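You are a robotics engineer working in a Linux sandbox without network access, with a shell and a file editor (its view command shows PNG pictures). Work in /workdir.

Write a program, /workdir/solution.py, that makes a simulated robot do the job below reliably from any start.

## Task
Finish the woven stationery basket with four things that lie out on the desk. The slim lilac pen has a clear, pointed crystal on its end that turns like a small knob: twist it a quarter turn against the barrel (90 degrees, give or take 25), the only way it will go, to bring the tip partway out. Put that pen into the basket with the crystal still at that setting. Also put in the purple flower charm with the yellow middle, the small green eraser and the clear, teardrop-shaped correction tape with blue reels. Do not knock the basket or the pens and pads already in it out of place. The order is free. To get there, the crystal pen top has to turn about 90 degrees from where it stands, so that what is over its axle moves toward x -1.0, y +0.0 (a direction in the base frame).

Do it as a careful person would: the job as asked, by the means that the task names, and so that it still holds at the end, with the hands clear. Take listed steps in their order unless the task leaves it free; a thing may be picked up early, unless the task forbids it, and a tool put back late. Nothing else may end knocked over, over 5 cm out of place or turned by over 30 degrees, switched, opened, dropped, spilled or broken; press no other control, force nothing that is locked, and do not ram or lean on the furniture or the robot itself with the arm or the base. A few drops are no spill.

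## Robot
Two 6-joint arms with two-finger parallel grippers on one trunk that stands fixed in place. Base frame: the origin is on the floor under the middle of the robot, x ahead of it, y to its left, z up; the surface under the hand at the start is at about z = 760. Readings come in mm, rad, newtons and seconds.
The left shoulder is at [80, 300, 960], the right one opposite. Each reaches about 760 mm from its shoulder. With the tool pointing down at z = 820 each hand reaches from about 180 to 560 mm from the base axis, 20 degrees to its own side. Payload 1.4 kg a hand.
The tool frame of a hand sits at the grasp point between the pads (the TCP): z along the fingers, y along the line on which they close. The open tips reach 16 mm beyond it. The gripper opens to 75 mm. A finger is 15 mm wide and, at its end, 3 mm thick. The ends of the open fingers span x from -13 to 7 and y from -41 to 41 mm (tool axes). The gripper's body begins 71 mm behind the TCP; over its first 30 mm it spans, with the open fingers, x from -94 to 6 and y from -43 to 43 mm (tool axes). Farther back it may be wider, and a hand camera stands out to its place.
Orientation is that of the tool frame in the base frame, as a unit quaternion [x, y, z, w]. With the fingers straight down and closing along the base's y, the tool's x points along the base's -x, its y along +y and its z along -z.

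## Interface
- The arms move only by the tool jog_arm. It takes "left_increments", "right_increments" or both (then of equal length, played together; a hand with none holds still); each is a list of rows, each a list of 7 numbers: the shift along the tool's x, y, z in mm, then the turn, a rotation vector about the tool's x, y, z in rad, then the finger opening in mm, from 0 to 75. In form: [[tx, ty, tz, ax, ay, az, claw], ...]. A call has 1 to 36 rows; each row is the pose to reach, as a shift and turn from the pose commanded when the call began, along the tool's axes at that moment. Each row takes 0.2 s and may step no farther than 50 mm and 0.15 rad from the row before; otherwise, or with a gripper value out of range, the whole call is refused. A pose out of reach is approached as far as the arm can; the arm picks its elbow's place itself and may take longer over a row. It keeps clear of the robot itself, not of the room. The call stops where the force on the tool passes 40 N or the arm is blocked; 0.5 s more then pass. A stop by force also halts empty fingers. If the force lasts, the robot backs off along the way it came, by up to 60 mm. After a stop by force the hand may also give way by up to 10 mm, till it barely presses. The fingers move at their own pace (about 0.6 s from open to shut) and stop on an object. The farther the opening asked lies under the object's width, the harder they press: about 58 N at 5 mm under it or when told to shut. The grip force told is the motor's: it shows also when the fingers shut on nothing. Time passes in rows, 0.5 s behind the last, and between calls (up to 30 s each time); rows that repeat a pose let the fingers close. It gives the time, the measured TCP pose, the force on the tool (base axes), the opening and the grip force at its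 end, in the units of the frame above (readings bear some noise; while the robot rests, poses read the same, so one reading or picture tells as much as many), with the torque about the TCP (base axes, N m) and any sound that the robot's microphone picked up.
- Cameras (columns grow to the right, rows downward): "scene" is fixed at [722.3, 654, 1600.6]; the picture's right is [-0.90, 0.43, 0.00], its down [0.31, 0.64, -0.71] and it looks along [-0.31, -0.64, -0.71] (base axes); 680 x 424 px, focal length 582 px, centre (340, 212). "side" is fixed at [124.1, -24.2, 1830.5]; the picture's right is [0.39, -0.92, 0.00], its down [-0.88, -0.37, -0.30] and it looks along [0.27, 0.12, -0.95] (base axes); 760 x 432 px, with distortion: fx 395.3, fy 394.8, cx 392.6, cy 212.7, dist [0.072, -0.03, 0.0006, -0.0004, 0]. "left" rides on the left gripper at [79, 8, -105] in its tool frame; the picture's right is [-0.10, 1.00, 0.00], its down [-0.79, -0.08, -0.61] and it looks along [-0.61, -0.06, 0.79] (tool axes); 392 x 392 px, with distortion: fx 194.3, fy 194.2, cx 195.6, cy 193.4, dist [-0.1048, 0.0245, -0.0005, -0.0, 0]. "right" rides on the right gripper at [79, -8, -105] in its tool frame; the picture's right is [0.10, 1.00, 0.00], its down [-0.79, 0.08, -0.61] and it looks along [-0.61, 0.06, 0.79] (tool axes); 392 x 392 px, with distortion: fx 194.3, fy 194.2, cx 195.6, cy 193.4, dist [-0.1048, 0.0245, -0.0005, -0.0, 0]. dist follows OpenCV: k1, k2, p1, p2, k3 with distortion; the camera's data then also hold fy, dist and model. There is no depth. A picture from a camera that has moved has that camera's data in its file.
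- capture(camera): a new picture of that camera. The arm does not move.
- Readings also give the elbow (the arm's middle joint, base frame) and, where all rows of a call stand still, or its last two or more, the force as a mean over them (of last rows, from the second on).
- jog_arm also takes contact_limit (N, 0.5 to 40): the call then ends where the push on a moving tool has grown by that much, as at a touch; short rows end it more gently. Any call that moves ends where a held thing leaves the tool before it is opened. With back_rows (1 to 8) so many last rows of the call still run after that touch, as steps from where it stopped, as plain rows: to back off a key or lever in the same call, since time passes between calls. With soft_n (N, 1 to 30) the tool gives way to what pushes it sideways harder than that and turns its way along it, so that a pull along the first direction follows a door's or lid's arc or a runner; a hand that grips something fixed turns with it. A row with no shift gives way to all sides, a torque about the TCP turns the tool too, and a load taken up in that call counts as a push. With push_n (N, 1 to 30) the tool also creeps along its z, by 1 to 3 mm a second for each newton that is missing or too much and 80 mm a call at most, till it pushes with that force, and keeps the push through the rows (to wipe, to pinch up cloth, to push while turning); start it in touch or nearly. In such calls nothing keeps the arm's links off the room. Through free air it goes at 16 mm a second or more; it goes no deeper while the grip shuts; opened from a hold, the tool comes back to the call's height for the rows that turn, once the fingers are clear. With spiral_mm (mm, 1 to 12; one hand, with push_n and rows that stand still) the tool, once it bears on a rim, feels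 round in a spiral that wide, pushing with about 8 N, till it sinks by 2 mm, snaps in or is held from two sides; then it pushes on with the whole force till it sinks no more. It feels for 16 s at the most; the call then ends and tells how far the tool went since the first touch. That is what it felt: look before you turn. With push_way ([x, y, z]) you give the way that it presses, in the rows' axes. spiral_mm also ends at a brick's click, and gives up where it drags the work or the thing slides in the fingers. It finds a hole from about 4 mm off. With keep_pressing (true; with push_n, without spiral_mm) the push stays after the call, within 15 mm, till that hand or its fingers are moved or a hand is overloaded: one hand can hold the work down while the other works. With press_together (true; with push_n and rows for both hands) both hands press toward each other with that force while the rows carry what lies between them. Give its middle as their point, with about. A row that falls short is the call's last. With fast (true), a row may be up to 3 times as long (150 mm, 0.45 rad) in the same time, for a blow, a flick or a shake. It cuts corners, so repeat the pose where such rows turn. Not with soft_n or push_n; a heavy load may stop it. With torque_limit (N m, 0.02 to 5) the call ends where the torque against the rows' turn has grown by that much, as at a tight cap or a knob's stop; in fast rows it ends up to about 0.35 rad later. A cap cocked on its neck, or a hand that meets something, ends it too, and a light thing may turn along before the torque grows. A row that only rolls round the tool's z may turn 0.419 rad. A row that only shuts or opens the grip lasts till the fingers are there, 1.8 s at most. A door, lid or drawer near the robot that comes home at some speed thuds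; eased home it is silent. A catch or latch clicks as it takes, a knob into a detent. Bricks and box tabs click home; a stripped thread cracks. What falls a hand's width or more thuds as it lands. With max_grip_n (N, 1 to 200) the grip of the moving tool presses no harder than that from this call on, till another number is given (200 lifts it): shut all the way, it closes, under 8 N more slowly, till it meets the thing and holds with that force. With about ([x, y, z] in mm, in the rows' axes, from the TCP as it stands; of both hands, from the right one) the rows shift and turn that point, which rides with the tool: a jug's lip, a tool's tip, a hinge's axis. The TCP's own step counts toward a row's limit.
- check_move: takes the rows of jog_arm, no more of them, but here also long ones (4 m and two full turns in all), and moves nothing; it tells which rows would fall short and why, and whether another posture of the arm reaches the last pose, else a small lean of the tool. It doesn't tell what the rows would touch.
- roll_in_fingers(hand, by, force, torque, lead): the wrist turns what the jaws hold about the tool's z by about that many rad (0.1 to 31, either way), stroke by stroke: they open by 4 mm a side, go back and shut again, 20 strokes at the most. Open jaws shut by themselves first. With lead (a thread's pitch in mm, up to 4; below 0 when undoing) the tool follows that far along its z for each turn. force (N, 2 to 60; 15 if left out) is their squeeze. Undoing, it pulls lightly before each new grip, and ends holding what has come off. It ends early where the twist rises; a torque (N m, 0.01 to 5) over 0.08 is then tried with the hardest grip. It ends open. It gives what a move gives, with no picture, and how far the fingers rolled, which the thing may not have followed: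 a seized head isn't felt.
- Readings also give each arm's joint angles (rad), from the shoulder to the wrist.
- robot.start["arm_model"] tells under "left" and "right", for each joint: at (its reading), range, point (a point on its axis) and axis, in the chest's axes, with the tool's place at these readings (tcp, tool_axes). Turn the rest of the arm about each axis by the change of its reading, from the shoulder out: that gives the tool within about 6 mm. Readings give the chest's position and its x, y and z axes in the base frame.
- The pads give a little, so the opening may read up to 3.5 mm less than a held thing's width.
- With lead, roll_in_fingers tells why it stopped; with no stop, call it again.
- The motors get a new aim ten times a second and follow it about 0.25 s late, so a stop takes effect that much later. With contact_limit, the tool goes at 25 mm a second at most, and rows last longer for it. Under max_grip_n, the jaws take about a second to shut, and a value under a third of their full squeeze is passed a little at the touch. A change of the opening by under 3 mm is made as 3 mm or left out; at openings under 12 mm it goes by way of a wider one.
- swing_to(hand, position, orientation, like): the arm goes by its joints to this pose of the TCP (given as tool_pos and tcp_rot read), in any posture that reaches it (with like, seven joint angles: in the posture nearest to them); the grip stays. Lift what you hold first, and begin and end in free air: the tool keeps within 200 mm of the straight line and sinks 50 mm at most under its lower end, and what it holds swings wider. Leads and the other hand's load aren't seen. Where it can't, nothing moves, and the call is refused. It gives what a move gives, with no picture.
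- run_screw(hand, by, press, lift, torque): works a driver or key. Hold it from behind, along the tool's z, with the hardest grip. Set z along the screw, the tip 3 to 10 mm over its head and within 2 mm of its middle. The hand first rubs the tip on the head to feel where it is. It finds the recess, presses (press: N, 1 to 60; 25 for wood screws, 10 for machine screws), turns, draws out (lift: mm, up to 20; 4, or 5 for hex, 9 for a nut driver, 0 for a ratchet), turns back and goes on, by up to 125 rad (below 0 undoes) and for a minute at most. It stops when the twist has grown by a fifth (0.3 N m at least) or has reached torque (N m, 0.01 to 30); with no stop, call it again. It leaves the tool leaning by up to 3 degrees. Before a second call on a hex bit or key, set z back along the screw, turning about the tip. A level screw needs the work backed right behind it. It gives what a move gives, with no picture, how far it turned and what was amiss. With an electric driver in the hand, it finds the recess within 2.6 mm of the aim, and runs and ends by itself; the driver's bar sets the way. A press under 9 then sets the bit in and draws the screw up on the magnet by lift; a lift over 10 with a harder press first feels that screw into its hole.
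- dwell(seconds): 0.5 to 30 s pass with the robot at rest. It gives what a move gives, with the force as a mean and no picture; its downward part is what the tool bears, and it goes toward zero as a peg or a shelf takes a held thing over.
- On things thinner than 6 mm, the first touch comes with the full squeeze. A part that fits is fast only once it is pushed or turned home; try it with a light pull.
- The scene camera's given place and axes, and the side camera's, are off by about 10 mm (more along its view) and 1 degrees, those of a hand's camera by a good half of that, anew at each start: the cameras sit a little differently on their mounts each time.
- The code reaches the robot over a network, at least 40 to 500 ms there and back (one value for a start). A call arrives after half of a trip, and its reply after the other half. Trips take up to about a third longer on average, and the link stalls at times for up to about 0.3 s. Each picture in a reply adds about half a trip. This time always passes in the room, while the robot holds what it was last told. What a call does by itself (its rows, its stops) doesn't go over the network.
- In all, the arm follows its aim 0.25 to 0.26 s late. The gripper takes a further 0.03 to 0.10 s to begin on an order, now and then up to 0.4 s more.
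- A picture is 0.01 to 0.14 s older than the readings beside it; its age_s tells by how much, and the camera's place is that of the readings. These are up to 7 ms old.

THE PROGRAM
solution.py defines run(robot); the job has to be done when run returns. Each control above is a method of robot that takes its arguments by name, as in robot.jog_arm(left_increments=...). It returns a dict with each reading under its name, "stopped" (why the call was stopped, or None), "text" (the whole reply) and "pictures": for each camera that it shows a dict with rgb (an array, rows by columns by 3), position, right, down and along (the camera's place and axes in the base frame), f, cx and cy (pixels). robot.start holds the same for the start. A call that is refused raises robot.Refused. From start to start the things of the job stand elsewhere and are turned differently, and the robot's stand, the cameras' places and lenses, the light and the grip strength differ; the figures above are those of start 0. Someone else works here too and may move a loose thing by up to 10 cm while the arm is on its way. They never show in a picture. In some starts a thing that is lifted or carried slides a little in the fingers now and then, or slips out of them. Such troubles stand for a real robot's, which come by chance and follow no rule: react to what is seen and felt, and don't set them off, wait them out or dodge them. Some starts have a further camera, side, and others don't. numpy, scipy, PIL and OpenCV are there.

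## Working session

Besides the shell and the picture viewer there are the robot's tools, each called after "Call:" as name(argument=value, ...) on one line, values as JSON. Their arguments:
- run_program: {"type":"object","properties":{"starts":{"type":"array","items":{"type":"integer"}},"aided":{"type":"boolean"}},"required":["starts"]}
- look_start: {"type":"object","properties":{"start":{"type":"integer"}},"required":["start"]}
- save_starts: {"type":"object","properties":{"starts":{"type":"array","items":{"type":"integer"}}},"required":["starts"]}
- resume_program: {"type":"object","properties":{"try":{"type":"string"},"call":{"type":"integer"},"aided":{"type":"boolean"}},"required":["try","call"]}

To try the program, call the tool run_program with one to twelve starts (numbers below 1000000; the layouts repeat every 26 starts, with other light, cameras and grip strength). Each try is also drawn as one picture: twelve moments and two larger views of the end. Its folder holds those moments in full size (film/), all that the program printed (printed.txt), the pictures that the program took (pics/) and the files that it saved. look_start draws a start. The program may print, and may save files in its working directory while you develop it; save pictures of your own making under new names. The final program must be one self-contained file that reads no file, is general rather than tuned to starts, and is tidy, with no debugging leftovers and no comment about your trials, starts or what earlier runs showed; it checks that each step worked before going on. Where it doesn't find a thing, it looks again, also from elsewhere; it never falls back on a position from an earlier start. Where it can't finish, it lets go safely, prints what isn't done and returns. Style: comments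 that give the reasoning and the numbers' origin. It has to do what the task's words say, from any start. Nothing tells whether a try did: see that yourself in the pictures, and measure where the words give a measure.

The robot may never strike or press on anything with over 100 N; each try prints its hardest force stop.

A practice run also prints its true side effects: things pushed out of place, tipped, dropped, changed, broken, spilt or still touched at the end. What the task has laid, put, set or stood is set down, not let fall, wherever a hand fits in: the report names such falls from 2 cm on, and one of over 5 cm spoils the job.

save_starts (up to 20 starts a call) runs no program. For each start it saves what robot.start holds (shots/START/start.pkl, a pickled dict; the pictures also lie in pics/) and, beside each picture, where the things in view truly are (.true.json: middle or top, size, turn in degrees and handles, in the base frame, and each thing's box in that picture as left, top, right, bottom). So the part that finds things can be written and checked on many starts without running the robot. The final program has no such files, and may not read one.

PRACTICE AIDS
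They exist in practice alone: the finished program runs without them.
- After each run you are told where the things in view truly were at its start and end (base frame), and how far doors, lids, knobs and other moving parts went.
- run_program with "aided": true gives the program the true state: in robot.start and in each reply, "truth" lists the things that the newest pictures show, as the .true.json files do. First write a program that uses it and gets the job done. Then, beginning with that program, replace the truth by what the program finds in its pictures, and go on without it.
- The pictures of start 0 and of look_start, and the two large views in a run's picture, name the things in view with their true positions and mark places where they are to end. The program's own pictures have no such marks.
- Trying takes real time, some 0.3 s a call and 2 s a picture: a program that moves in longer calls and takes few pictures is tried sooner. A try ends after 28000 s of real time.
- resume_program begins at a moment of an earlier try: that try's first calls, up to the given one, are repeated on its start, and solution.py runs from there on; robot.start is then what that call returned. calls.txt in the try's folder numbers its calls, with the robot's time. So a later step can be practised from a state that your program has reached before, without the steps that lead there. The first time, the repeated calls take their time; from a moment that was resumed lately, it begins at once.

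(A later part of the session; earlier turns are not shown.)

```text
truly, at the start (base frame, mm): lilac crystal pen middle [330.0, -73.0, 764.0], turned 0.0 degrees; crystal pen top middle [331.0, -161.0, 766.0], turned to 0.0 degrees (shut 0.0, open 180.0); woven basket middle [683.0, -5.0, 809.0], turned -90.0 degrees; flower charm middle [382.0, 51.0, 766.0], turned -18.0 degrees; marbled eraser middle [527.0, 236.0, 765.0], turned 106.0 degrees; correction tape middle [278.0, -331.0, 766.0], turned 152.0 degrees; correction tape supply reel middle [285.0, -316.0, 765.0], turned to -0.0 degrees (shut 0.0, open 360.0); correction tape takeup reel middle [276.0, -333.0, 765.0], turned to 0.0 degrees (shut 0.0, open 360.0); order pad middle [585.0, 340.0, 764.0], turned -86.0 degrees; floral pocket mirror middle [541.0, 155.0, 765.0], turned -130.0 degrees; cream note card middle [540.0, 490.0, 761.0], turned -90.0 degrees; long marker cap middle [571.0, -68.0, 775.0], turned 83.0 degrees; grey floral bag clip lever middle [570.0, 68.0, 781.0], turned to -0.0 degrees (shut 0.0, open 20.0); grey floral bag clip middle [572.0, 70.0, 775.0], turned -55.0 degrees; empty tape core middle [700.0, -300.0, 767.0], turned -90.0 degrees; pink flower magnet middle [638.0, 98.0, 783.0], turned -90.0 degrees
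truly, at the end (base frame, mm): lilac crystal pen middle [679.0, -92.0, 784.0], turned 4.0 degrees; crystal pen top middle [673.0, -4.0, 788.0], turned to 91.5 degrees (shut 0.0, open 180.0); woven basket middle [683.0, -5.0, 809.0], turned -90.0 degrees; flower charm middle [649.0, -45.0, 783.0], turned 12.0 degrees; marbled eraser middle [639.0, -4.0, 785.0], turned 159.0 degrees; correction tape middle [701.0, 0.0, 784.0], turned -147.0 degrees; cream note card middle [540.0, 490.0, 761.0], turned -90.0 degrees; order pad middle [585.0, 340.0, 764.0], turned -86.0 degrees; paper flower middle [590.0, 585.0, 760.0], turned -80.0 degrees; green note card middle [640.0, 490.0, 761.0], turned -90.0 degrees; floral pocket mirror middle [541.0, 155.0, 765.0], turned -130.0 degrees; ink pad lid middle [534.0, 680.0, 775.0], turned to -0.0 degrees (shut 0.0, open 178.0); ink pad middle [534.0, 680.0, 767.0], turned -90.0 degrees; blue card offcut middle [610.0, -620.0, 760.0], turned -28.0 degrees; empty tape core middle [700.0, -300.0, 767.0], turned -90.0 degrees; label maker power key middle [737.0, -442.0, 801.0], slid to -0.0 (shut 0.0, open 2.0)
truly, parts that move: crystal pen top turns from 0 (shut) to 180 (open) degrees: 0 at the start, 0 to 91.5 on the way, 91.5 at the end; correction tape supply reel turns from 0 (shut) to 360 (open) degrees: -0 at the start, -0 to -0 on the way, -0 at the end; correction tape takeup reel turns from 0 (shut) to 360 (open) degrees: 0 at the start, 0 to 0 on the way, -0 at the end; grey floral bag clip lever turns from 0 (shut) to 20 (open) degrees: -0 at the start, -0 to -0 on the way, -0 at the end; ink pad lid turns from 0 (shut) to 178 (open) degrees: -0 at the start, -0 to -0 on the way, -0 at the end; lemon print bag clip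 lever turns from 0 (shut) to 20 (open) degrees: -0 at the start, -0 to -0 on the way, -0 at the end; biscuit clip lever turns from 0 (shut) to 16 (open) degrees: -0 at the start, -0 to -0 on the way, -0 at the end; tie-dye memo pad cover turns from 0 (shut) to 190 (open) degrees: -0 at the start, -0 to -0 on the way, -0 at the end

start 156: the program ran to its end; ended at 536 s after 312 calls; force stops 0; side effects: none; picture: runs/040_start156/film.png
truly, at the start (base frame, mm): lilac crystal pen middle [330.0, -23.0, 764.0], turned 0.0 degrees; crystal pen top middle [331.0, -111.0, 766.0], turned to 0.0 degrees (shut 0.0, open 180.0); woven basket middle [683.0, 45.0, 809.0], turned -90.0 degrees; flower charm middle [303.0, 321.0, 766.0], turned -164.0 degrees; marbled eraser middle [233.0, 302.0, 765.0], turned -163.0 degrees; correction tape middle [397.0, -177.0, 766.0], turned -134.0 degrees; correction tape takeup reel middle [398.0, -179.0, 765.0], turned to 0.0 degrees (shut 0.0, open 360.0); correction tape supply reel middle [385.0, -166.0, 765.0], turned to 0.0 degrees (shut 0.0, open 360.0); floral pocket mirror middle [541.0, 205.0, 765.0], turned -130.0 degrees; order pad middle [585.0, 390.0, 764.0], turned -86.0 degrees; grey floral bag clip lever middle [570.0, 118.0, 781.0], turned to -0.0 degrees (shut 0.0, open 20.0); grey floral bag clip middle [572.0, 120.0, 775.0], turned -55.0 degrees; lemon print bag clip lever middle [577.0, 82.0, 781.0], turned to -0.0 degrees (shut 0.0, open 20.0); pink flower magnet middle [638.0, 148.0, 783.0], turned -90.0 degrees; cream note card middle [540.0, 540.0, 761.0], turned -90.0 degrees; lemon print bag clip middle [580.0, 83.0, 775.0], turned -69.0 degrees
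truly, at the end (base frame, mm): lilac crystal pen middle [700.0, 48.0, 787.0], turned -7.0 degrees; crystal pen top middle [689.0, -39.0, 785.0], turned to 95.3 degrees (shut 0.0, open 180.0); woven basket middle [683.0, 45.0, 809.0], turned -90.0 degrees; flower charm middle [652.0, 43.0, 786.0], turned -117.0 degrees; marbled eraser middle [687.0, 67.0, 774.0], turned 134.0 degrees; correction tape middle [716.0, 28.0, 783.0], turned 35.0 degrees; order pad middle [585.0, 390.0, 764.0], turned -86.0 degrees; cream note card middle [540.0, 540.0, 761.0], turned -90.0 degrees; floral pocket mirror middle [541.0, 205.0, 765.0], turned -130.0 degrees; blue card offcut middle [610.0, -570.0, 760.0], turned -28.0 degrees; green note card middle [640.0, 540.0, 761.0], turned -90.0 degrees; grey floral bag clip lever middle [569.0, 118.0, 781.0], turned to -0.0 degrees (shut 0.0, open 20.0); grey floral bag clip middle [571.0, 120.0, 775.0], turned -55.0 degrees; box lid middle [570.0, -710.0, 857.0], turned -90.0 degrees; gift box middle [570.0, -710.0, 808.0], turned -90.0 degrees; pink flower magnet middle [638.0, 148.0, 783.0], turned -90.0 degrees
truly, parts that move: crystal pen top turns from 0 (shut) to 180 (open) degrees: 0 at the start, 0 to 95.3 on the way, 95.3 at the end; correction tape takeup reel turns from 0 (shut) to 360 (open) degrees: 0 at the start, 0 to 0 on the way, 0 at the end; correction tape supply reel turns from 0 (shut) to 360 (open) degrees: 0 at the start, 0 to 0.1 on the way, 0.1 at the end; grey floral bag clip lever turns from 0 (shut) to 20 (open) degrees: -0 at the start, -0 to -0 on the way, -0 at the end; lemon print bag clip lever turns from 0 (shut) to 20 (open) degrees: -0 at the start, -0 to -0 on the way, -0 at the end; label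 maker power key slides from 0 (shut) to 2 (open) mm: -0 at the start, -0 to -0 on the way, -0 at the end; biscuit clip lever turns from 0 (shut) to 16 (open) degrees: -0 at the start, -0 to -0 on the way, -0 at the end; ink pad lid turns from 0 (shut) to 178 (open) degrees: -0 at the start, -0 to -0 on the way, -0 at the end

start 157: the program ran to its end; ended at 471 s after 270 calls; force stops 0; side effects: none; picture: runs/040_start157/film.png
truly, at the start (base frame, mm): lilac crystal pen middle [380.0, -123.0, 764.0], turned 0.0 degrees; crystal pen top middle [381.0, -211.0, 766.0], turned to 0.0 degrees (shut 0.0, open 180.0); woven basket middle [733.0, -55.0, 809.0], turned -90.0 degrees; flower charm middle [346.0, 139.0, 766.0], turned -50.0 degrees; marbled eraser middle [368.0, 222.0, 765.0], turned -150.0 degrees; correction tape middle [378.0, -339.0, 766.0], turned 71.0 degrees; correction tape takeup reel middle [376.0, -338.0, 765.0], turned to -0.0 degrees (shut 0.0, open 360.0); correction tape supply reel middle [394.0, -345.0, 765.0], turned to -0.0 degrees (shut 0.0, open 360.0); order pad middle [635.0, 290.0, 764.0], turned -86.0 degrees; cream note card middle [590.0, 440.0, 761.0], turned -90.0 degrees; floral pocket mirror middle [591.0, 105.0, 765.0], turned -130.0 degrees; long marker cap middle [621.0, -118.0, 775.0], turned 83.0 degrees; white pencil middle [675.0, -113.0, 774.0], turned 83.0 degrees; green note card middle [690.0, 440.0, 761.0], turned -90.0 degrees; black twin marker middle [686.0, -126.0, 775.0], turned 83.0 degrees; paper flower middle [640.0, 535.0, 760.0], turned -80.0 degrees
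truly, at the end (base frame, mm): lilac crystal pen middle [656.0, -71.0, 786.0], turned -142.0 degrees; crystal pen top middle [711.0, -139.0, 784.0], turned to 89.1 degrees (shut 0.0, open 180.0); woven basket middle [733.0, -55.0, 809.0], turned -90.0 degrees; flower charm middle [702.0, -29.0, 776.0], turned 82.0 degrees; marbled eraser middle [692.0, -58.0, 792.0], turned -50.0 degrees; correction tape middle [708.0, -96.0, 787.0], turned -143.0 degrees; cream note card middle [590.0, 440.0, 761.0], turned -90.0 degrees; order pad middle [635.0, 290.0, 764.0], turned -86.0 degrees; ink pad lid middle [584.0, 630.0, 775.0], turned to -0.0 degrees (shut 0.0, open 178.0); paper flower middle [640.0, 535.0, 760.0], turned -80.0 degrees; ink pad middle [584.0, 630.0, 767.0], turned -90.0 degrees; green note card middle [690.0, 440.0, 761.0], turned -90.0 degrees; floral pocket mirror middle [591.0, 105.0, 765.0], turned -130.0 degrees; long marker cap middle [622.0, -118.0, 775.0], turned 83.0 degrees
truly, parts that move: crystal pen top turns from 0 (shut) to 180 (open) degrees: 0 at the start, 0 to 89.1 on the way, 89.1 at the end; correction tape takeup reel turns from 0 (shut) to 360 (open) degrees: -0 at the start, -0 to -0 on the way, -0 at the end; correction tape supply reel turns from 0 (shut) to 360 (open) degrees: -0 at the start, -0 to -0 on the way, -0 at the end; ink pad lid turns from 0 (shut) to 178 (open) degrees: -0 at the start, -0 to -0 on the way, -0 at the end; grey floral bag clip lever turns from 0 (shut) to 20 (open) degrees: -0 at the start, -0 to -0 on the way, -0 at the end; lemon print bag clip lever turns from 0 (shut) to 20 (open) degrees: -0 at the start, -0 to -0 on the way, -0 at the end; label maker power key slides from 0 (shut) to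 2 (open) mm: -0 at the start, -0 to -0 on the way, -0 at the end

start 158: the program ran to its end; ended at 485 s after 275 calls; force stops 0; side effects: none; picture: runs/040_start158/film.png
truly, at the start (base frame, mm): lilac crystal pen middle [330.0, -73.0, 764.0], turned 0.0 degrees; crystal pen top middle [331.0, -161.0, 766.0], turned to 0.0 degrees (shut 0.0, open 180.0); woven basket middle [683.0, -5.0, 809.0], turned -90.0 degrees; flower charm middle [413.0, 100.0, 766.0], turned -6.0 degrees; marbled eraser middle [363.0, 289.0, 765.0], turned 91.0 degrees; correction tape middle [298.0, -381.0, 766.0], turned 145.0 degrees; correction tape supply reel middle [307.0, -367.0, 765.0], turned to -0.0 degrees (shut 0.0, open 360.0); correction tape takeup reel middle [297.0, -382.0, 765.0], turned to -0.0 degrees (shut 0.0, open 360.0); order pad middle [585.0, 340.0, 764.0], turned -86.0 degrees; floral pocket mirror middle [541.0, 155.0, 765.0], turned -130.0 degrees; cream note card middle [540.0, 490.0, 761.0], turned -90.0 degrees; grey floral bag clip lever middle [570.0, 68.0, 781.0], turned to -0.0 degrees (shut 0.0, open 20.0); long marker cap middle [571.0, -68.0, 775.0], turned 83.0 degrees; empty tape core middle [700.0, -300.0, 767.0], turned -90.0 degrees; pink flower magnet middle [638.0, 98.0, 783.0], turned -90.0 degrees; green note card middle [640.0, 490.0, 761.0], turned -90.0 degrees
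truly, at the end (base frame, mm): lilac crystal pen middle [661.0, -100.0, 784.0], turned 5.0 degrees; crystal pen top middle [655.0, -12.0, 786.0], turned to 87.7 degrees (shut 0.0, open 180.0); woven basket middle [683.0, -5.0, 809.0], turned -90.0 degrees; flower charm middle [631.0, -41.0, 779.0], turned 152.0 degrees; marbled eraser middle [678.0, 9.0, 780.0], turned -46.0 degrees; correction tape middle [638.0, -78.0, 788.0], turned -154.0 degrees; cream note card middle [540.0, 490.0, 761.0], turned -90.0 degrees; order pad middle [585.0, 340.0, 764.0], turned -86.0 degrees; paper flower middle [590.0, 585.0, 760.0], turned -80.0 degrees; floral pocket mirror middle [541.0, 155.0, 765.0], turned -130.0 degrees; green note card middle [640.0, 490.0, 761.0], turned -90.0 degrees; ink pad lid middle [534.0, 680.0, 775.0], turned to -0.0 degrees (shut 0.0, open 178.0); ink pad middle [534.0, 680.0, 767.0], turned -90.0 degrees; blue card offcut middle [610.0, -620.0, 760.0], turned -28.0 degrees; empty tape core middle [700.0, -300.0, 767.0], turned -90.0 degrees; label maker power key middle [737.0, -442.0, 801.0], slid to -0.0 (shut 0.0, open 2.0)
truly, parts that move: crystal pen top turns from 0 (shut) to 180 (open) degrees: 0 at the start, 0 to 87.7 on the way, 87.7 at the end; correction tape supply reel turns from 0 (shut) to 360 (open) degrees: -0 at the start, -0 to -0 on the way, 0 at the end; correction tape takeup reel turns from 0 (shut) to 360 (open) degrees: -0 at the start, -0 to -0 on the way, 0 at the end; grey floral bag clip lever turns from 0 (shut) to 20 (open) degrees: -0 at the start, -0 to -0 on the way, -0 at the end; ink pad lid turns from 0 (shut) to 178 (open) degrees: -0 at the start, -0 to -0 on the way, -0 at the end; lemon print bag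 clip lever turns from 0 (shut) to 20 (open) degrees: -0 at the start, -0 to -0 on the way, -0 at the end; blue pocket notebook cover turns from 0 (shut) to 175 (open) degrees: -0 at the start, -0 to -0 on the way, -0 at the end; biscuit clip lever turns from 0 (shut) to 16 (open) degrees: -0 at the start, -0 to -0 on the way, -0 at the end

start 159: the program ran to its end; ended at 541 s after 264 calls; force stops 0; side effects: none; picture: runs/040_start159/film.png
truly, at the start (base frame, mm): lilac crystal pen middle [380.0, -123.0, 764.0], turned 0.0 degrees; crystal pen top middle [381.0, -211.0, 766.0], turned to 0.0 degrees (shut 0.0, open 180.0); woven basket middle [733.0, -55.0, 809.0], turned -90.0 degrees; flower charm middle [315.0, 45.0, 766.0], turned 166.0 degrees; marbled eraser middle [519.0, 318.0, 765.0], turned -25.0 degrees; correction tape middle [458.0, -453.0, 766.0], turned -155.0 degrees; correction tape supply reel middle [450.0, -438.0, 765.0], turned to -0.0 degrees (shut 0.0, open 360.0); correction tape takeup reel middle [458.0, -455.0, 765.0], turned to -0.0 degrees (shut 0.0, open 360.0); order pad middle [635.0, 290.0, 764.0], turned -86.0 degrees; cream note card middle [590.0, 440.0, 761.0], turned -90.0 degrees; floral pocket mirror middle [591.0, 105.0, 765.0], turned -130.0 degrees; long marker cap middle [621.0, -118.0, 775.0], turned 83.0 degrees; white pencil middle [675.0, -113.0, 774.0], turned 83.0 degrees; green note card middle [690.0, 440.0, 761.0], turned -90.0 degrees; black twin marker middle [686.0, -126.0, 775.0], turned 83.0 degrees; paper flower middle [640.0, 535.0, 760.0], turned -80.0 degrees
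truly, at the end (base frame, mm): lilac crystal pen middle [685.0, -66.0, 798.0], turned 32.0 degrees; crystal pen top middle [734.0, -138.0, 786.0], turned to 89.8 degrees (shut 0.0, open 180.0); woven basket middle [733.0, -55.0, 809.0], turned -90.0 degrees; flower charm middle [704.0, -84.0, 783.0], turned 105.0 degrees; marbled eraser middle [684.0, -48.0, 785.0], turned -43.0 degrees; correction tape middle [742.0, -102.0, 785.0], turned 79.0 degrees; cream note card middle [590.0, 440.0, 761.0], turned -90.0 degrees; order pad middle [635.0, 290.0, 764.0], turned -86.0 degrees; green note card middle [690.0, 440.0, 761.0], turned -90.0 degrees; floral pocket mirror middle [591.0, 105.0, 765.0], turned -130.0 degrees; long marker cap middle [621.0, -118.0, 775.0], turned 83.0 degrees
truly, parts that move: crystal pen top turns from 0 (shut) to 180 (open) degrees: 0 at the start, 0 to 89.8 on the way, 89.8 at the end; correction tape supply reel turns from 0 (shut) to 360 (open) degrees: -0 at the start, -0 to -0 on the way, -0 at the end; correction tape takeup reel turns from 0 (shut) to 360 (open) degrees: -0 at the start, -0 to -0 on the way, -0 at the end; ink pad lid turns from 0 (shut) to 178 (open) degrees: -0 at the start, -0 to -0 on the way, -0 at the end; grey floral bag clip lever turns from 0 (shut) to 20 (open) degrees: -0 at the start, -0 to -0 on the way, -0 at the end; lemon print bag clip lever turns from 0 (shut) to 20 (open) degrees: -0 at the start, -0 to -0 on the way, -0 at the end; label maker power key slides from 0 (shut) to 2 (open) mm: -0 at the start, -0 to -0 on the way, -0 at the end; label maker print key slides from 0 (shut) to 2 (open) mm: -0 at the start, -0 to -0 on the way, -0 at the end

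start 160: the program ran to its end; ended at 424 s after 252 calls; force stops 0; side effects: none; picture: runs/040_start160/film.png
truly, at the start (base frame, mm): lilac crystal pen middle [380.0, -73.0, 764.0], turned 0.0 degrees; crystal pen top middle [381.0, -161.0, 766.0], turned to 0.0 degrees (shut 0.0, open 180.0); woven basket middle [733.0, -5.0, 809.0], turned -90.0 degrees; flower charm middle [393.0, 236.0, 766.0], turned -97.0 degrees; marbled eraser middle [359.0, 310.0, 765.0], turned 172.0 degrees; correction tape middle [317.0, -379.0, 766.0], turned 12.0 degrees; correction tape takeup reel middle [317.0, -377.0, 765.0], turned to -0.0 degrees (shut 0.0, open 360.0); correction tape supply reel middle [321.0, -396.0, 765.0], turned to -0.0 degrees (shut 0.0, open 360.0); order pad middle [635.0, 340.0, 764.0], turned -86.0 degrees; floral pocket mirror middle [591.0, 155.0, 765.0], turned -130.0 degrees; cream note card middle [590.0, 490.0, 761.0], turned -90.0 degrees; grey floral bag clip lever middle [620.0, 68.0, 781.0], turned to -0.0 degrees (shut 0.0, open 20.0); long marker cap middle [621.0, -68.0, 775.0], turned 83.0 degrees; grey floral bag clip middle [622.0, 70.0, 775.0], turned -55.0 degrees; lemon print bag clip lever middle [627.0, 32.0, 781.0], turned to -0.0 degrees (shut 0.0, open 20.0); pink flower magnet middle [688.0, 98.0, 783.0], turned -90.0 degrees
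truly, at the end (base frame, mm): lilac crystal pen middle [665.0, -21.0, 786.0], turned -152.0 degrees; crystal pen top middle [706.0, -98.0, 784.0], turned to 92.3 degrees (shut 0.0, open 180.0); woven basket middle [733.0, -5.0, 809.0], turned -90.0 degrees; flower charm middle [713.0, -50.0, 781.0], turned -50.0 degrees; marbled eraser middle [702.0, -25.0, 788.0], turned 145.0 degrees; correction tape middle [740.0, 16.0, 779.0], turned 47.0 degrees; cream note card middle [590.0, 490.0, 761.0], turned -90.0 degrees; order pad middle [635.0, 340.0, 764.0], turned -86.0 degrees; floral pocket mirror middle [591.0, 155.0, 765.0], turned -130.0 degrees; paper flower middle [640.0, 585.0, 760.0], turned -80.0 degrees; green note card middle [690.0, 490.0, 761.0], turned -90.0 degrees; ink pad lid middle [584.0, 680.0, 775.0], turned to -0.0 degrees (shut 0.0, open 178.0); ink pad middle [584.0, 680.0, 767.0], turned -90.0 degrees; blue card offcut middle [660.0, -620.0, 760.0], turned -28.0 degrees
truly, parts that move: crystal pen top turns from 0 (shut) to 180 (open) degrees: 0 at the start, 0 to 92.3 on the way, 92.3 at the end; correction tape takeup reel turns from 0 (shut) to 360 (open) degrees: -0 at the start, -0 to -0 on the way, 0 at the end; correction tape supply reel turns from 0 (shut) to 360 (open) degrees: -0 at the start, -0 to 0.4 on the way, 0.4 at the end; grey floral bag clip lever turns from 0 (shut) to 20 (open) degrees: -0 at the start, -0 to -0 on the way, -0 at the end; lemon print bag clip lever turns from 0 (shut) to 20 (open) degrees: -0 at the start, -0 to -0 on the way, -0 at the end; ink pad lid turns from 0 (shut) to 178 (open) degrees: -0 at the start, -0 to -0 on the way, -0 at the end; tie-dye memo pad cover turns from 0 (shut) to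 190 (open) degrees: -0 at the start, -0 to -0 on the way, -0 at the end

start 161: the program ran to its end; ended at 564 s after 286 calls; force stops 0; side effects: none; picture: runs/040_start161/film.png
truly, at the start (base frame, mm): lilac crystal pen middle [330.0, -73.0, 764.0], turned 0.0 degrees; crystal pen top middle [331.0, -161.0, 766.0], turned to 0.0 degrees (shut 0.0, open 180.0); woven basket middle [683.0, -5.0, 809.0], turned -90.0 degrees; flower charm middle [307.0, 184.0, 766.0], turned 171.0 degrees; marbled eraser middle [375.0, 364.0, 765.0], turned 154.0 degrees; correction tape middle [433.0, -319.0, 766.0], turned -119.0 degrees; correction tape supply reel middle [418.0, -311.0, 765.0], turned to -0.0 degrees (shut 0.0, open 360.0); correction tape takeup reel middle [434.0, -320.0, 765.0], turned to -0.0 degrees (shut 0.0, open 360.0); order pad middle [585.0, 340.0, 764.0], turned -86.0 degrees; floral pocket mirror middle [541.0, 155.0, 765.0], turned -130.0 degrees; cream note card middle [540.0, 490.0, 761.0], turned -90.0 degrees; long marker cap middle [571.0, -68.0, 775.0], turned 83.0 degrees; grey floral bag clip lever middle [570.0, 68.0, 781.0], turned to -0.0 degrees (shut 0.0, open 20.0); grey floral bag clip middle [572.0, 70.0, 775.0], turned -55.0 degrees; empty tape core middle [700.0, -300.0, 767.0], turned -90.0 degrees; green note card middle [640.0, 490.0, 761.0], turned -90.0 degrees
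truly, at the end (base frame, mm): lilac crystal pen middle [595.0, -32.0, 776.0], turned -78.0 degrees; crystal pen top middle [670.0, -77.0, 784.0], turned to 88.8 degrees (shut 0.0, open 180.0); woven basket middle [683.0, -5.0, 809.0], turned -90.0 degrees; flower charm middle [657.0, -41.0, 783.0], turned -123.0 degrees; marbled eraser middle [684.0, 17.0, 784.0], turned -50.0 degrees; correction tape middle [703.0, 7.0, 780.0], turned 34.0 degrees; cream note card middle [540.0, 490.0, 761.0], turned -90.0 degrees; order pad middle [585.0, 340.0, 764.0], turned -86.0 degrees; floral pocket mirror middle [541.0, 155.0, 765.0], turned -130.0 degrees; paper flower middle [590.0, 585.0, 760.0], turned -80.0 degrees; green note card middle [640.0, 490.0, 761.0], turned -90.0 degrees; ink pad lid middle [534.0, 680.0, 775.0], turned to -0.0 degrees (shut 0.0, open 178.0); ink pad middle [534.0, 680.0, 767.0], turned -90.0 degrees; blue card offcut middle [610.0, -620.0, 760.0], turned -28.0 degrees; empty tape core middle [700.0, -300.0, 767.0], turned -90.0 degrees; label maker power key middle [737.0, -442.0, 801.0], slid to -0.0 (shut 0.0, open 2.0)
truly, parts that move: crystal pen top turns from 0 (shut) to 180 (open) degrees: 0 at the start, 0 to 88.8 on the way, 88.8 at the end; correction tape supply reel turns from 0 (shut) to 360 (open) degrees: -0 at the start, -0 to -0 on the way, 0 at the end; correction tape takeup reel turns from 0 (shut) to 360 (open) degrees: -0 at the start, -0 to -0 on the way, 0 at the end; grey floral bag clip lever turns from 0 (shut) to 20 (open) degrees: -0 at the start, -0 to -0 on the way, -0 at the end; ink pad lid turns from 0 (shut) to 178 (open) degrees: -0 at the start, -0 to -0 on the way, -0 at the end; lemon print bag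 clip lever turns from 0 (shut) to 20 (open) degrees: -0 at the start, -0 to -0 on the way, -0 at the end; biscuit clip lever turns from 0 (shut) to 16 (open) degrees: -0 at the start, -0 to -0 on the way, -0 at the end; tie-dye memo pad cover turns from 0 (shut) to 190 (open) degrees: -0 at the start, -0 to -0 on the way, -0 at the end

start 162: the program ran to its end; ended at 484 s after 277 calls; force stops 0; side effects: none; picture: runs/040_start162/film.png
truly, at the start (base frame, mm): lilac crystal pen middle [330.0, -73.0, 764.0], turned 0.0 degrees; crystal pen top middle [331.0, -161.0, 766.0], turned to 0.0 degrees (shut 0.0, open 180.0); woven basket middle [683.0, -5.0, 809.0], turned -90.0 degrees; flower charm middle [286.0, 86.0, 766.0], turned 87.0 degrees; marbled eraser middle [397.0, 274.0, 765.0], turned 163.0 degrees; correction tape middle [426.0, -418.0, 766.0], turned -140.0 degrees; correction tape supply reel middle [415.0, -405.0, 765.0], turned to -0.0 degrees (shut 0.0, open 360.0); correction tape takeup reel middle [427.0, -419.0, 765.0], turned to -0.0 degrees (shut 0.0, open 360.0); order pad middle [585.0, 340.0, 764.0], turned -86.0 degrees; floral pocket mirror middle [541.0, 155.0, 765.0], turned -130.0 degrees; cream note card middle [540.0, 490.0, 761.0], turned -90.0 degrees; grey floral bag clip lever middle [570.0, 68.0, 781.0], turned to -0.0 degrees (shut 0.0, open 20.0); long marker cap middle [571.0, -68.0, 775.0], turned 83.0 degrees; grey floral bag clip middle [572.0, 70.0, 775.0], turned -55.0 degrees; empty tape core middle [700.0, -300.0, 767.0], turned -90.0 degrees; pink flower magnet middle [638.0, 98.0, 783.0], turned -90.0 degrees
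truly, at the end (base frame, mm): lilac crystal pen middle [682.0, -90.0, 784.0], turned 8.0 degrees; crystal pen top middle [668.0, -4.0, 787.0], turned to 94.2 degrees (shut 0.0, open 180.0); woven basket middle [683.0, -5.0, 809.0], turned -90.0 degrees; flower charm middle [635.0, 11.0, 782.0], turned 53.0 degrees; marbled eraser middle [683.0, 14.0, 784.0], turned -46.0 degrees; correction tape middle [705.0, 14.0, 784.0], turned -170.0 degrees; cream note card middle [540.0, 490.0, 761.0], turned -90.0 degrees; order pad middle [585.0, 340.0, 764.0], turned -86.0 degrees; floral pocket mirror middle [541.0, 155.0, 765.0], turned -130.0 degrees; green note card middle [640.0, 490.0, 761.0], turned -90.0 degrees; blue card offcut middle [610.0, -620.0, 760.0], turned -28.0 degrees; empty tape core middle [700.0, -300.0, 767.0], turned -90.0 degrees; label maker power key middle [737.0, -442.0, 801.0], slid to -0.0 (shut 0.0, open 2.0); grey floral bag clip lever middle [569.0, 70.0, 781.0], turned to -0.0 degrees (shut 0.0, open 20.0); label maker print key middle [737.0, -498.0, 801.0], slid to -0.0 (shut 0.0, open 2.0); box lid middle [570.0, -760.0, 857.0], turned -90.0 degrees
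truly, parts that move: crystal pen top turns from 0 (shut) to 180 (open) degrees: 0 at the start, 0 to 94.2 on the way, 94.2 at the end; correction tape supply reel turns from 0 (shut) to 360 (open) degrees: -0 at the start, -0.3 to -0 on the way, -0.3 at the end; correction tape takeup reel turns from 0 (shut) to 360 (open) degrees: -0 at the start, -0 to -0 on the way, -0 at the end; grey floral bag clip lever turns from 0 (shut) to 20 (open) degrees: -0 at the start, -0 to -0 on the way, -0 at the end; ink pad lid turns from 0 (shut) to 178 (open) degrees: -0 at the start, -0 to -0 on the way, -0 at the end; lemon print bag clip lever turns from 0 (shut) to 20 (open) degrees: -0 at the start, -0 to -0 on the way, -0 at the end; label maker power key slides from 0 (shut) to 2 (open) mm: -0 at the start, -0 to -0 on the way, -0 at the end; biscuit clip lever turns from 0 (shut) to 16 (open) degrees: -0 at the start, -0 to -0 on the way, -0 at the end

start 163: the program ran to its end; ended at 465 s after 272 calls; force stops 0; side effects: none; picture: runs/040_start163/film.png
truly, at the start (base frame, mm): lilac crystal pen middle [330.0, -73.0, 764.0], turned 0.0 degrees; crystal pen top middle [331.0, -161.0, 766.0], turned to 0.0 degrees (shut 0.0, open 180.0); woven basket middle [683.0, -5.0, 809.0], turned -90.0 degrees; flower charm middle [417.0, 62.0, 766.0], turned -173.0 degrees; marbled eraser middle [437.0, 173.0, 765.0], turned -57.0 degrees; correction tape middle [366.0, -421.0, 766.0], turned -98.0 degrees; correction tape takeup reel middle [368.0, -422.0, 765.0], turned to -0.0 degrees (shut 0.0, open 360.0); correction tape supply reel middle [349.0, -419.0, 765.0], turned to -0.0 degrees (shut 0.0, open 360.0); order pad middle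 [585.0, 340.0, 764.0], turned -86.0 degrees; floral pocket mirror middle [541.0, 155.0, 765.0], turned -130.0 degrees; cream note card middle [540.0, 490.0, 761.0], turned -90.0 degrees; grey floral bag clip lever middle [570.0, 68.0, 781.0], turned to -0.0 degrees (shut 0.0, open 20.0); long marker cap middle [571.0, -68.0, 775.0], turned 83.0 degrees; grey floral bag clip middle [572.0, 70.0, 775.0], turned -55.0 degrees; empty tape core middle [700.0, -300.0, 767.0], turned -90.0 degrees; pink flower magnet middle [638.0, 98.0, 783.0], turned -90.0 degrees
truly, at the end (base frame, mm): lilac crystal pen middle [649.0, -88.0, 784.0], turned -177.0 degrees; crystal pen top middle [646.0, -1.0, 788.0], turned to 92.0 degrees (shut 0.0, open 180.0); woven basket middle [683.0, -5.0, 809.0], turned -90.0 degrees; flower charm middle [609.0, -32.0, 785.0], turned 14.0 degrees; marbled eraser middle [656.0, 19.0, 774.0], turned 148.0 degrees; correction tape middle [690.0, 22.0, 785.0], turned -162.0 degrees; cream note card middle [540.0, 490.0, 761.0], turned -90.0 degrees; order pad middle [585.0, 340.0, 764.0], turned -86.0 degrees; paper flower middle [590.0, 585.0, 760.0], turned -80.0 degrees; floral pocket mirror middle [541.0, 155.0, 765.0], turned -130.0 degrees; green note card middle [640.0, 490.0, 761.0], turned -90.0 degrees; ink pad lid middle [534.0, 680.0, 775.0], turned to -0.0 degrees (shut 0.0, open 178.0); ink pad middle [534.0, 680.0, 767.0], turned -90.0 degrees; blue card offcut middle [610.0, -620.0, 760.0], turned -28.0 degrees; empty tape core middle [700.0, -300.0, 767.0], turned -90.0 degrees; label maker power key middle [737.0, -442.0, 801.0], slid to -0.0 (shut 0.0, open 2.0)
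truly, parts that move: crystal pen top turns from 0 (shut) to 180 (open) degrees: 0 at the start, 0 to 92 on the way, 92 at the end; correction tape takeup reel turns from 0 (shut) to 360 (open) degrees: -0 at the start, -0 to -0 on the way, 0 at the end; correction tape supply reel turns from 0 (shut) to 360 (open) degrees: -0 at the start, -0 to -0 on the way, 0 at the end; grey floral bag clip lever turns from 0 (shut) to 20 (open) degrees: -0 at the start, -0 to -0 on the way, -0 at the end; ink pad lid turns from 0 (shut) to 178 (open) degrees: -0 at the start, -0 to -0 on the way, -0 at the end; lemon print bag clip lever turns from 0 (shut) to 20 (open) degrees: -0 at the start, -0 to -0 on the way, -0 at the end; biscuit clip lever turns from 0 (shut) to 16 (open) degrees: -0 at the start, -0 to -0 on the way, -0 at the end; label maker power key slides from 0 (shut) to 2 (open) mm: -0 at the start, -0 to -0 on the way, -0 at the end
```

View /workdir/runs/040_start152/film.png

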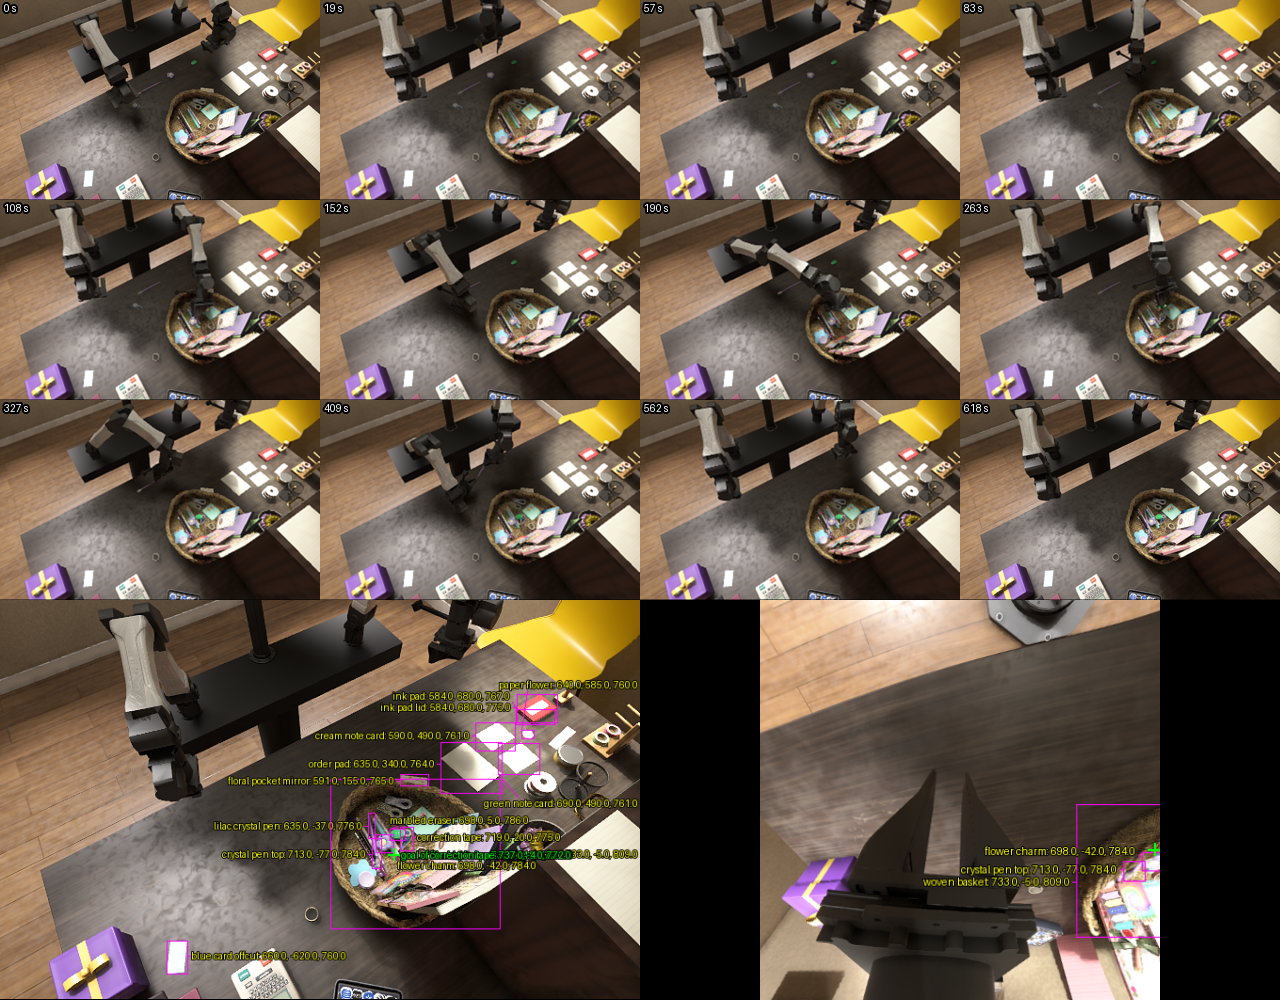

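Call:
run_program(starts=[164,165,166,167,168,169,170,171,172,173,174,175])

```text
start 164: the program ran to its end; ended at 502 s after 293 calls; force stops 0; side effects: none; picture: runs/041_start164/film.png
truly, at the start (base frame, mm): lilac crystal pen middle [330.0, -73.0, 764.0], turned 0.0 degrees; crystal pen top middle [331.0, -161.0, 766.0], turned to 0.0 degrees (shut 0.0, open 180.0); woven basket middle [683.0, -5.0, 809.0], turned -90.0 degrees; flower charm middle [387.0, 87.0, 766.0], turned -113.0 degrees; marbled eraser middle [308.0, 364.0, 765.0], turned 39.0 degrees; correction tape middle [275.0, -277.0, 766.0], turned -136.0 degrees; correction tape takeup reel middle [276.0, -278.0, 765.0], turned to -0.0 degrees (shut 0.0, open 360.0); correction tape supply reel middle [263.0, -265.0, 765.0], turned to -0.0 degrees (shut 0.0, open 360.0); order pad middle [585.0, 340.0, 764.0], turned -86.0 degrees; floral pocket mirror middle [541.0, 155.0, 765.0], turned -130.0 degrees; cream note card middle [540.0, 490.0, 761.0], turned -90.0 degrees; long marker cap middle [571.0, -68.0, 775.0], turned 83.0 degrees; grey floral bag clip lever middle [570.0, 68.0, 781.0], turned to -0.0 degrees (shut 0.0, open 20.0); grey floral bag clip middle [572.0, 70.0, 775.0], turned -55.0 degrees; empty tape core middle [700.0, -300.0, 767.0], turned -90.0 degrees; pink flower magnet middle [638.0, 98.0, 783.0], turned -90.0 degrees
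truly, at the end (base frame, mm): lilac crystal pen middle [681.0, -92.0, 784.0], turned 12.0 degrees; crystal pen top middle [671.0, -5.0, 789.0], turned to 90.0 degrees (shut 0.0, open 180.0); woven basket middle [683.0, -5.0, 809.0], turned -90.0 degrees; flower charm middle [651.0, -50.0, 781.0], turned -52.0 degrees; marbled eraser middle [677.0, 14.0, 783.0], turned 146.0 degrees; correction tape middle [698.0, 6.0, 779.0], turned 42.0 degrees; cream note card middle [540.0, 490.0, 761.0], turned -90.0 degrees; order pad middle [585.0, 340.0, 764.0], turned -86.0 degrees; paper flower middle [590.0, 585.0, 760.0], turned -80.0 degrees; floral pocket mirror middle [541.0, 155.0, 765.0], turned -130.0 degrees; green note card middle [640.0, 490.0, 761.0], turned -90.0 degrees; ink pad lid middle [534.0, 680.0, 775.0], turned to -0.0 degrees (shut 0.0, open 178.0); ink pad middle [534.0, 680.0, 767.0], turned -90.0 degrees; blue card offcut middle [610.0, -620.0, 760.0], turned -28.0 degrees; empty tape core middle [700.0, -300.0, 767.0], turned -90.0 degrees; label maker power key middle [737.0, -442.0, 801.0], slid to -0.0 (shut 0.0, open 2.0)
truly, parts that move: crystal pen top turns from 0 (shut) to 180 (open) degrees: 0 at the start, 0 to 90 on the way, 90 at the end; correction tape takeup reel turns from 0 (shut) to 360 (open) degrees: -0 at the start, -0 to -0 on the way, 0 at the end; correction tape supply reel turns from 0 (shut) to 360 (open) degrees: -0 at the start, -0 to 0.1 on the way, 0.1 at the end; grey floral bag clip lever turns from 0 (shut) to 20 (open) degrees: -0 at the start, -0 to -0 on the way, -0 at the end; ink pad lid turns from 0 (shut) to 178 (open) degrees: -0 at the start, -0 to -0 on the way, -0 at the end; lemon print bag clip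 lever turns from 0 (shut) to 20 (open) degrees: -0 at the start, -0 to -0 on the way, -0 at the end; biscuit clip lever turns from 0 (shut) to 16 (open) degrees: -0 at the start, -0 to -0 on the way, -0 at the end; tie-dye memo pad cover turns from 0 (shut) to 190 (open) degrees: -0 at the start, -0 to -0 on the way, -0 at the end

start 165: the program ran to its end; ended at 511 s after 302 calls; force stops 0; side effects: none; picture: runs/041_start165/film.png
truly, at the start (base frame, mm): lilac crystal pen middle [330.0, -23.0, 764.0], turned 0.0 degrees; crystal pen top middle [331.0, -111.0, 766.0], turned to 0.0 degrees (shut 0.0, open 180.0); woven basket middle [683.0, 45.0, 809.0], turned -90.0 degrees; flower charm middle [382.0, 132.0, 766.0], turned -23.0 degrees; marbled eraser middle [411.0, 350.0, 765.0], turned 19.0 degrees; correction tape middle [258.0, -240.0, 766.0], turned 11.0 degrees; correction tape supply reel middle [262.0, -257.0, 765.0], turned to -0.0 degrees (shut 0.0, open 360.0); correction tape takeup reel middle [258.0, -238.0, 765.0], turned to -0.0 degrees (shut 0.0, open 360.0); floral pocket mirror middle [541.0, 205.0, 765.0], turned -130.0 degrees; order pad middle [585.0, 390.0, 764.0], turned -86.0 degrees; grey floral bag clip lever middle [570.0, 118.0, 781.0], turned to -0.0 degrees (shut 0.0, open 20.0); lemon print bag clip lever middle [577.0, 82.0, 781.0], turned to -0.0 degrees (shut 0.0, open 20.0); pink flower magnet middle [638.0, 148.0, 783.0], turned -90.0 degrees; cream note card middle [540.0, 540.0, 761.0], turned -90.0 degrees; yellow flower magnet middle [636.0, 124.0, 783.0], turned -90.0 degrees; mint sticky note pad middle [654.0, 133.0, 774.0], turned -85.0 degrees
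truly, at the end (base frame, mm): lilac crystal pen middle [633.0, 5.0, 783.0], turned 128.0 degrees; crystal pen top middle [700.0, 61.0, 790.0], turned to 95.1 degrees (shut 0.0, open 180.0); woven basket middle [683.0, 45.0, 809.0], turned -90.0 degrees; flower charm middle [683.0, 13.0, 783.0], turned -10.0 degrees; marbled eraser middle [678.0, 65.0, 780.0], turned -34.0 degrees; correction tape middle [667.0, -19.0, 784.0], turned -131.0 degrees; order pad middle [585.0, 390.0, 764.0], turned -86.0 degrees; cream note card middle [540.0, 540.0, 761.0], turned -90.0 degrees; floral pocket mirror middle [541.0, 205.0, 765.0], turned -130.0 degrees; blue card offcut middle [610.0, -570.0, 760.0], turned -28.0 degrees; green note card middle [640.0, 540.0, 761.0], turned -90.0 degrees; paper flower middle [590.0, 635.0, 760.0], turned -80.0 degrees; grey floral bag clip lever middle [569.0, 118.0, 781.0], turned to -0.0 degrees (shut 0.0, open 20.0); box lid middle [570.0, -710.0, 857.0], turned -90.0 degrees; gift box middle [570.0, -710.0, 808.0], turned -90.0 degrees; pink flower magnet middle [638.0, 148.0, 783.0], turned -90.0 degrees
truly, parts that move: crystal pen top turns from 0 (shut) to 180 (open) degrees: 0 at the start, 0 to 95.1 on the way, 95.1 at the end; correction tape supply reel turns from 0 (shut) to 360 (open) degrees: -0 at the start, -0 to -0 on the way, -0 at the end; correction tape takeup reel turns from 0 (shut) to 360 (open) degrees: -0 at the start, -0 to -0 on the way, -0 at the end; grey floral bag clip lever turns from 0 (shut) to 20 (open) degrees: -0 at the start, -0 to -0 on the way, -0 at the end; lemon print bag clip lever turns from 0 (shut) to 20 (open) degrees: -0 at the start, -0 to -0 on the way, -0 at the end; label maker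 power key slides from 0 (shut) to 2 (open) mm: -0 at the start, -0 to -0 on the way, -0 at the end; blue pocket notebook cover turns from 0 (shut) to 175 (open) degrees: -0 at the start, -0 to -0 on the way, -0 at the end; biscuit clip lever turns from 0 (shut) to 16 (open) degrees: -0 at the start, -0 to -0 on the way, -0 at the end

start 166: the program ran to its end; ended at 493 s after 270 calls; force stops 0; side effects: none; picture: runs/041_start166/film.png
truly, at the start (base frame, mm): lilac crystal pen middle [380.0, -23.0, 764.0], turned 0.0 degrees; crystal pen top middle [381.0, -111.0, 766.0], turned to 0.0 degrees (shut 0.0, open 180.0); woven basket middle [733.0, 45.0, 809.0], turned -90.0 degrees; flower charm middle [364.0, 198.0, 766.0], turned 40.0 degrees; marbled eraser middle [297.0, 307.0, 765.0], turned 97.0 degrees; correction tape middle [501.0, -280.0, 766.0], turned 46.0 degrees; correction tape takeup reel middle [500.0, -278.0, 765.0], turned to -0.0 degrees (shut 0.0, open 360.0); correction tape supply reel middle [513.0, -291.0, 765.0], turned to -0.0 degrees (shut 0.0, open 360.0); floral pocket mirror middle [591.0, 205.0, 765.0], turned -130.0 degrees; order pad middle [635.0, 390.0, 764.0], turned -86.0 degrees; grey floral bag clip lever middle [620.0, 118.0, 781.0], turned to -0.0 degrees (shut 0.0, open 20.0); grey floral bag clip middle [622.0, 120.0, 775.0], turned -55.0 degrees; lemon print bag clip lever middle [627.0, 82.0, 781.0], turned to -0.0 degrees (shut 0.0, open 20.0); lemon print bag clip middle [630.0, 83.0, 775.0], turned -69.0 degrees; cream note card middle [590.0, 540.0, 761.0], turned -90.0 degrees; pink flower magnet middle [688.0, 148.0, 783.0], turned -90.0 degrees
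truly, at the end (base frame, mm): lilac crystal pen middle [676.0, 12.0, 790.0], turned 133.0 degrees; crystal pen top middle [737.0, 74.0, 779.0], turned to 88.3 degrees (shut 0.0, open 180.0); woven basket middle [733.0, 45.0, 809.0], turned -90.0 degrees; flower charm middle [721.0, 17.0, 784.0], turned 114.0 degrees; marbled eraser middle [709.0, -11.0, 788.0], turned 172.0 degrees; correction tape middle [755.0, -22.0, 785.0], turned -117.0 degrees; cream note card middle [590.0, 540.0, 761.0], turned -90.0 degrees; order pad middle [635.0, 390.0, 764.0], turned -86.0 degrees; floral pocket mirror middle [591.0, 205.0, 765.0], turned -130.0 degrees; blue card offcut middle [660.0, -570.0, 760.0], turned -28.0 degrees; green note card middle [690.0, 540.0, 761.0], turned -90.0 degrees; paper flower middle [640.0, 635.0, 760.0], turned -80.0 degrees; grey floral bag clip lever middle [619.0, 118.0, 781.0], turned to -0.0 degrees (shut 0.0, open 20.0); box lid middle [620.0, -710.0, 857.0], turned -90.0 degrees; grey floral bag clip middle [621.0, 120.0, 775.0], turned -55.0 degrees; ink pad lid middle [584.0, 730.0, 775.0], turned to -0.0 degrees (shut 0.0, open 178.0)
truly, parts that move: crystal pen top turns from 0 (shut) to 180 (open) degrees: 0 at the start, 0 to 88.3 on the way, 88.3 at the end; correction tape takeup reel turns from 0 (shut) to 360 (open) degrees: -0 at the start, -0 to -0 on the way, -0 at the end; correction tape supply reel turns from 0 (shut) to 360 (open) degrees: -0 at the start, -0 to -0 on the way, 0 at the end; grey floral bag clip lever turns from 0 (shut) to 20 (open) degrees: -0 at the start, -0 to -0 on the way, -0 at the end; lemon print bag clip lever turns from 0 (shut) to 20 (open) degrees: -0 at the start, -0 to -0 on the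 way, -0 at the end; label maker power key slides from 0 (shut) to 2 (open) mm: -0 at the start, -0 to -0 on the way, -0 at the end; ink pad lid turns from 0 (shut) to 178 (open) degrees: -0 at the start, -0 to -0 on the way, -0 at the end; tie-dye memo pad cover turns from 0 (shut) to 190 (open) degrees: -0 at the start, -0 to -0 on the way, -0 at the end

start 167: the program ran to its end; ended at 426 s after 257 calls; force stops 0; side effects: none; picture: runs/041_start167/film.png
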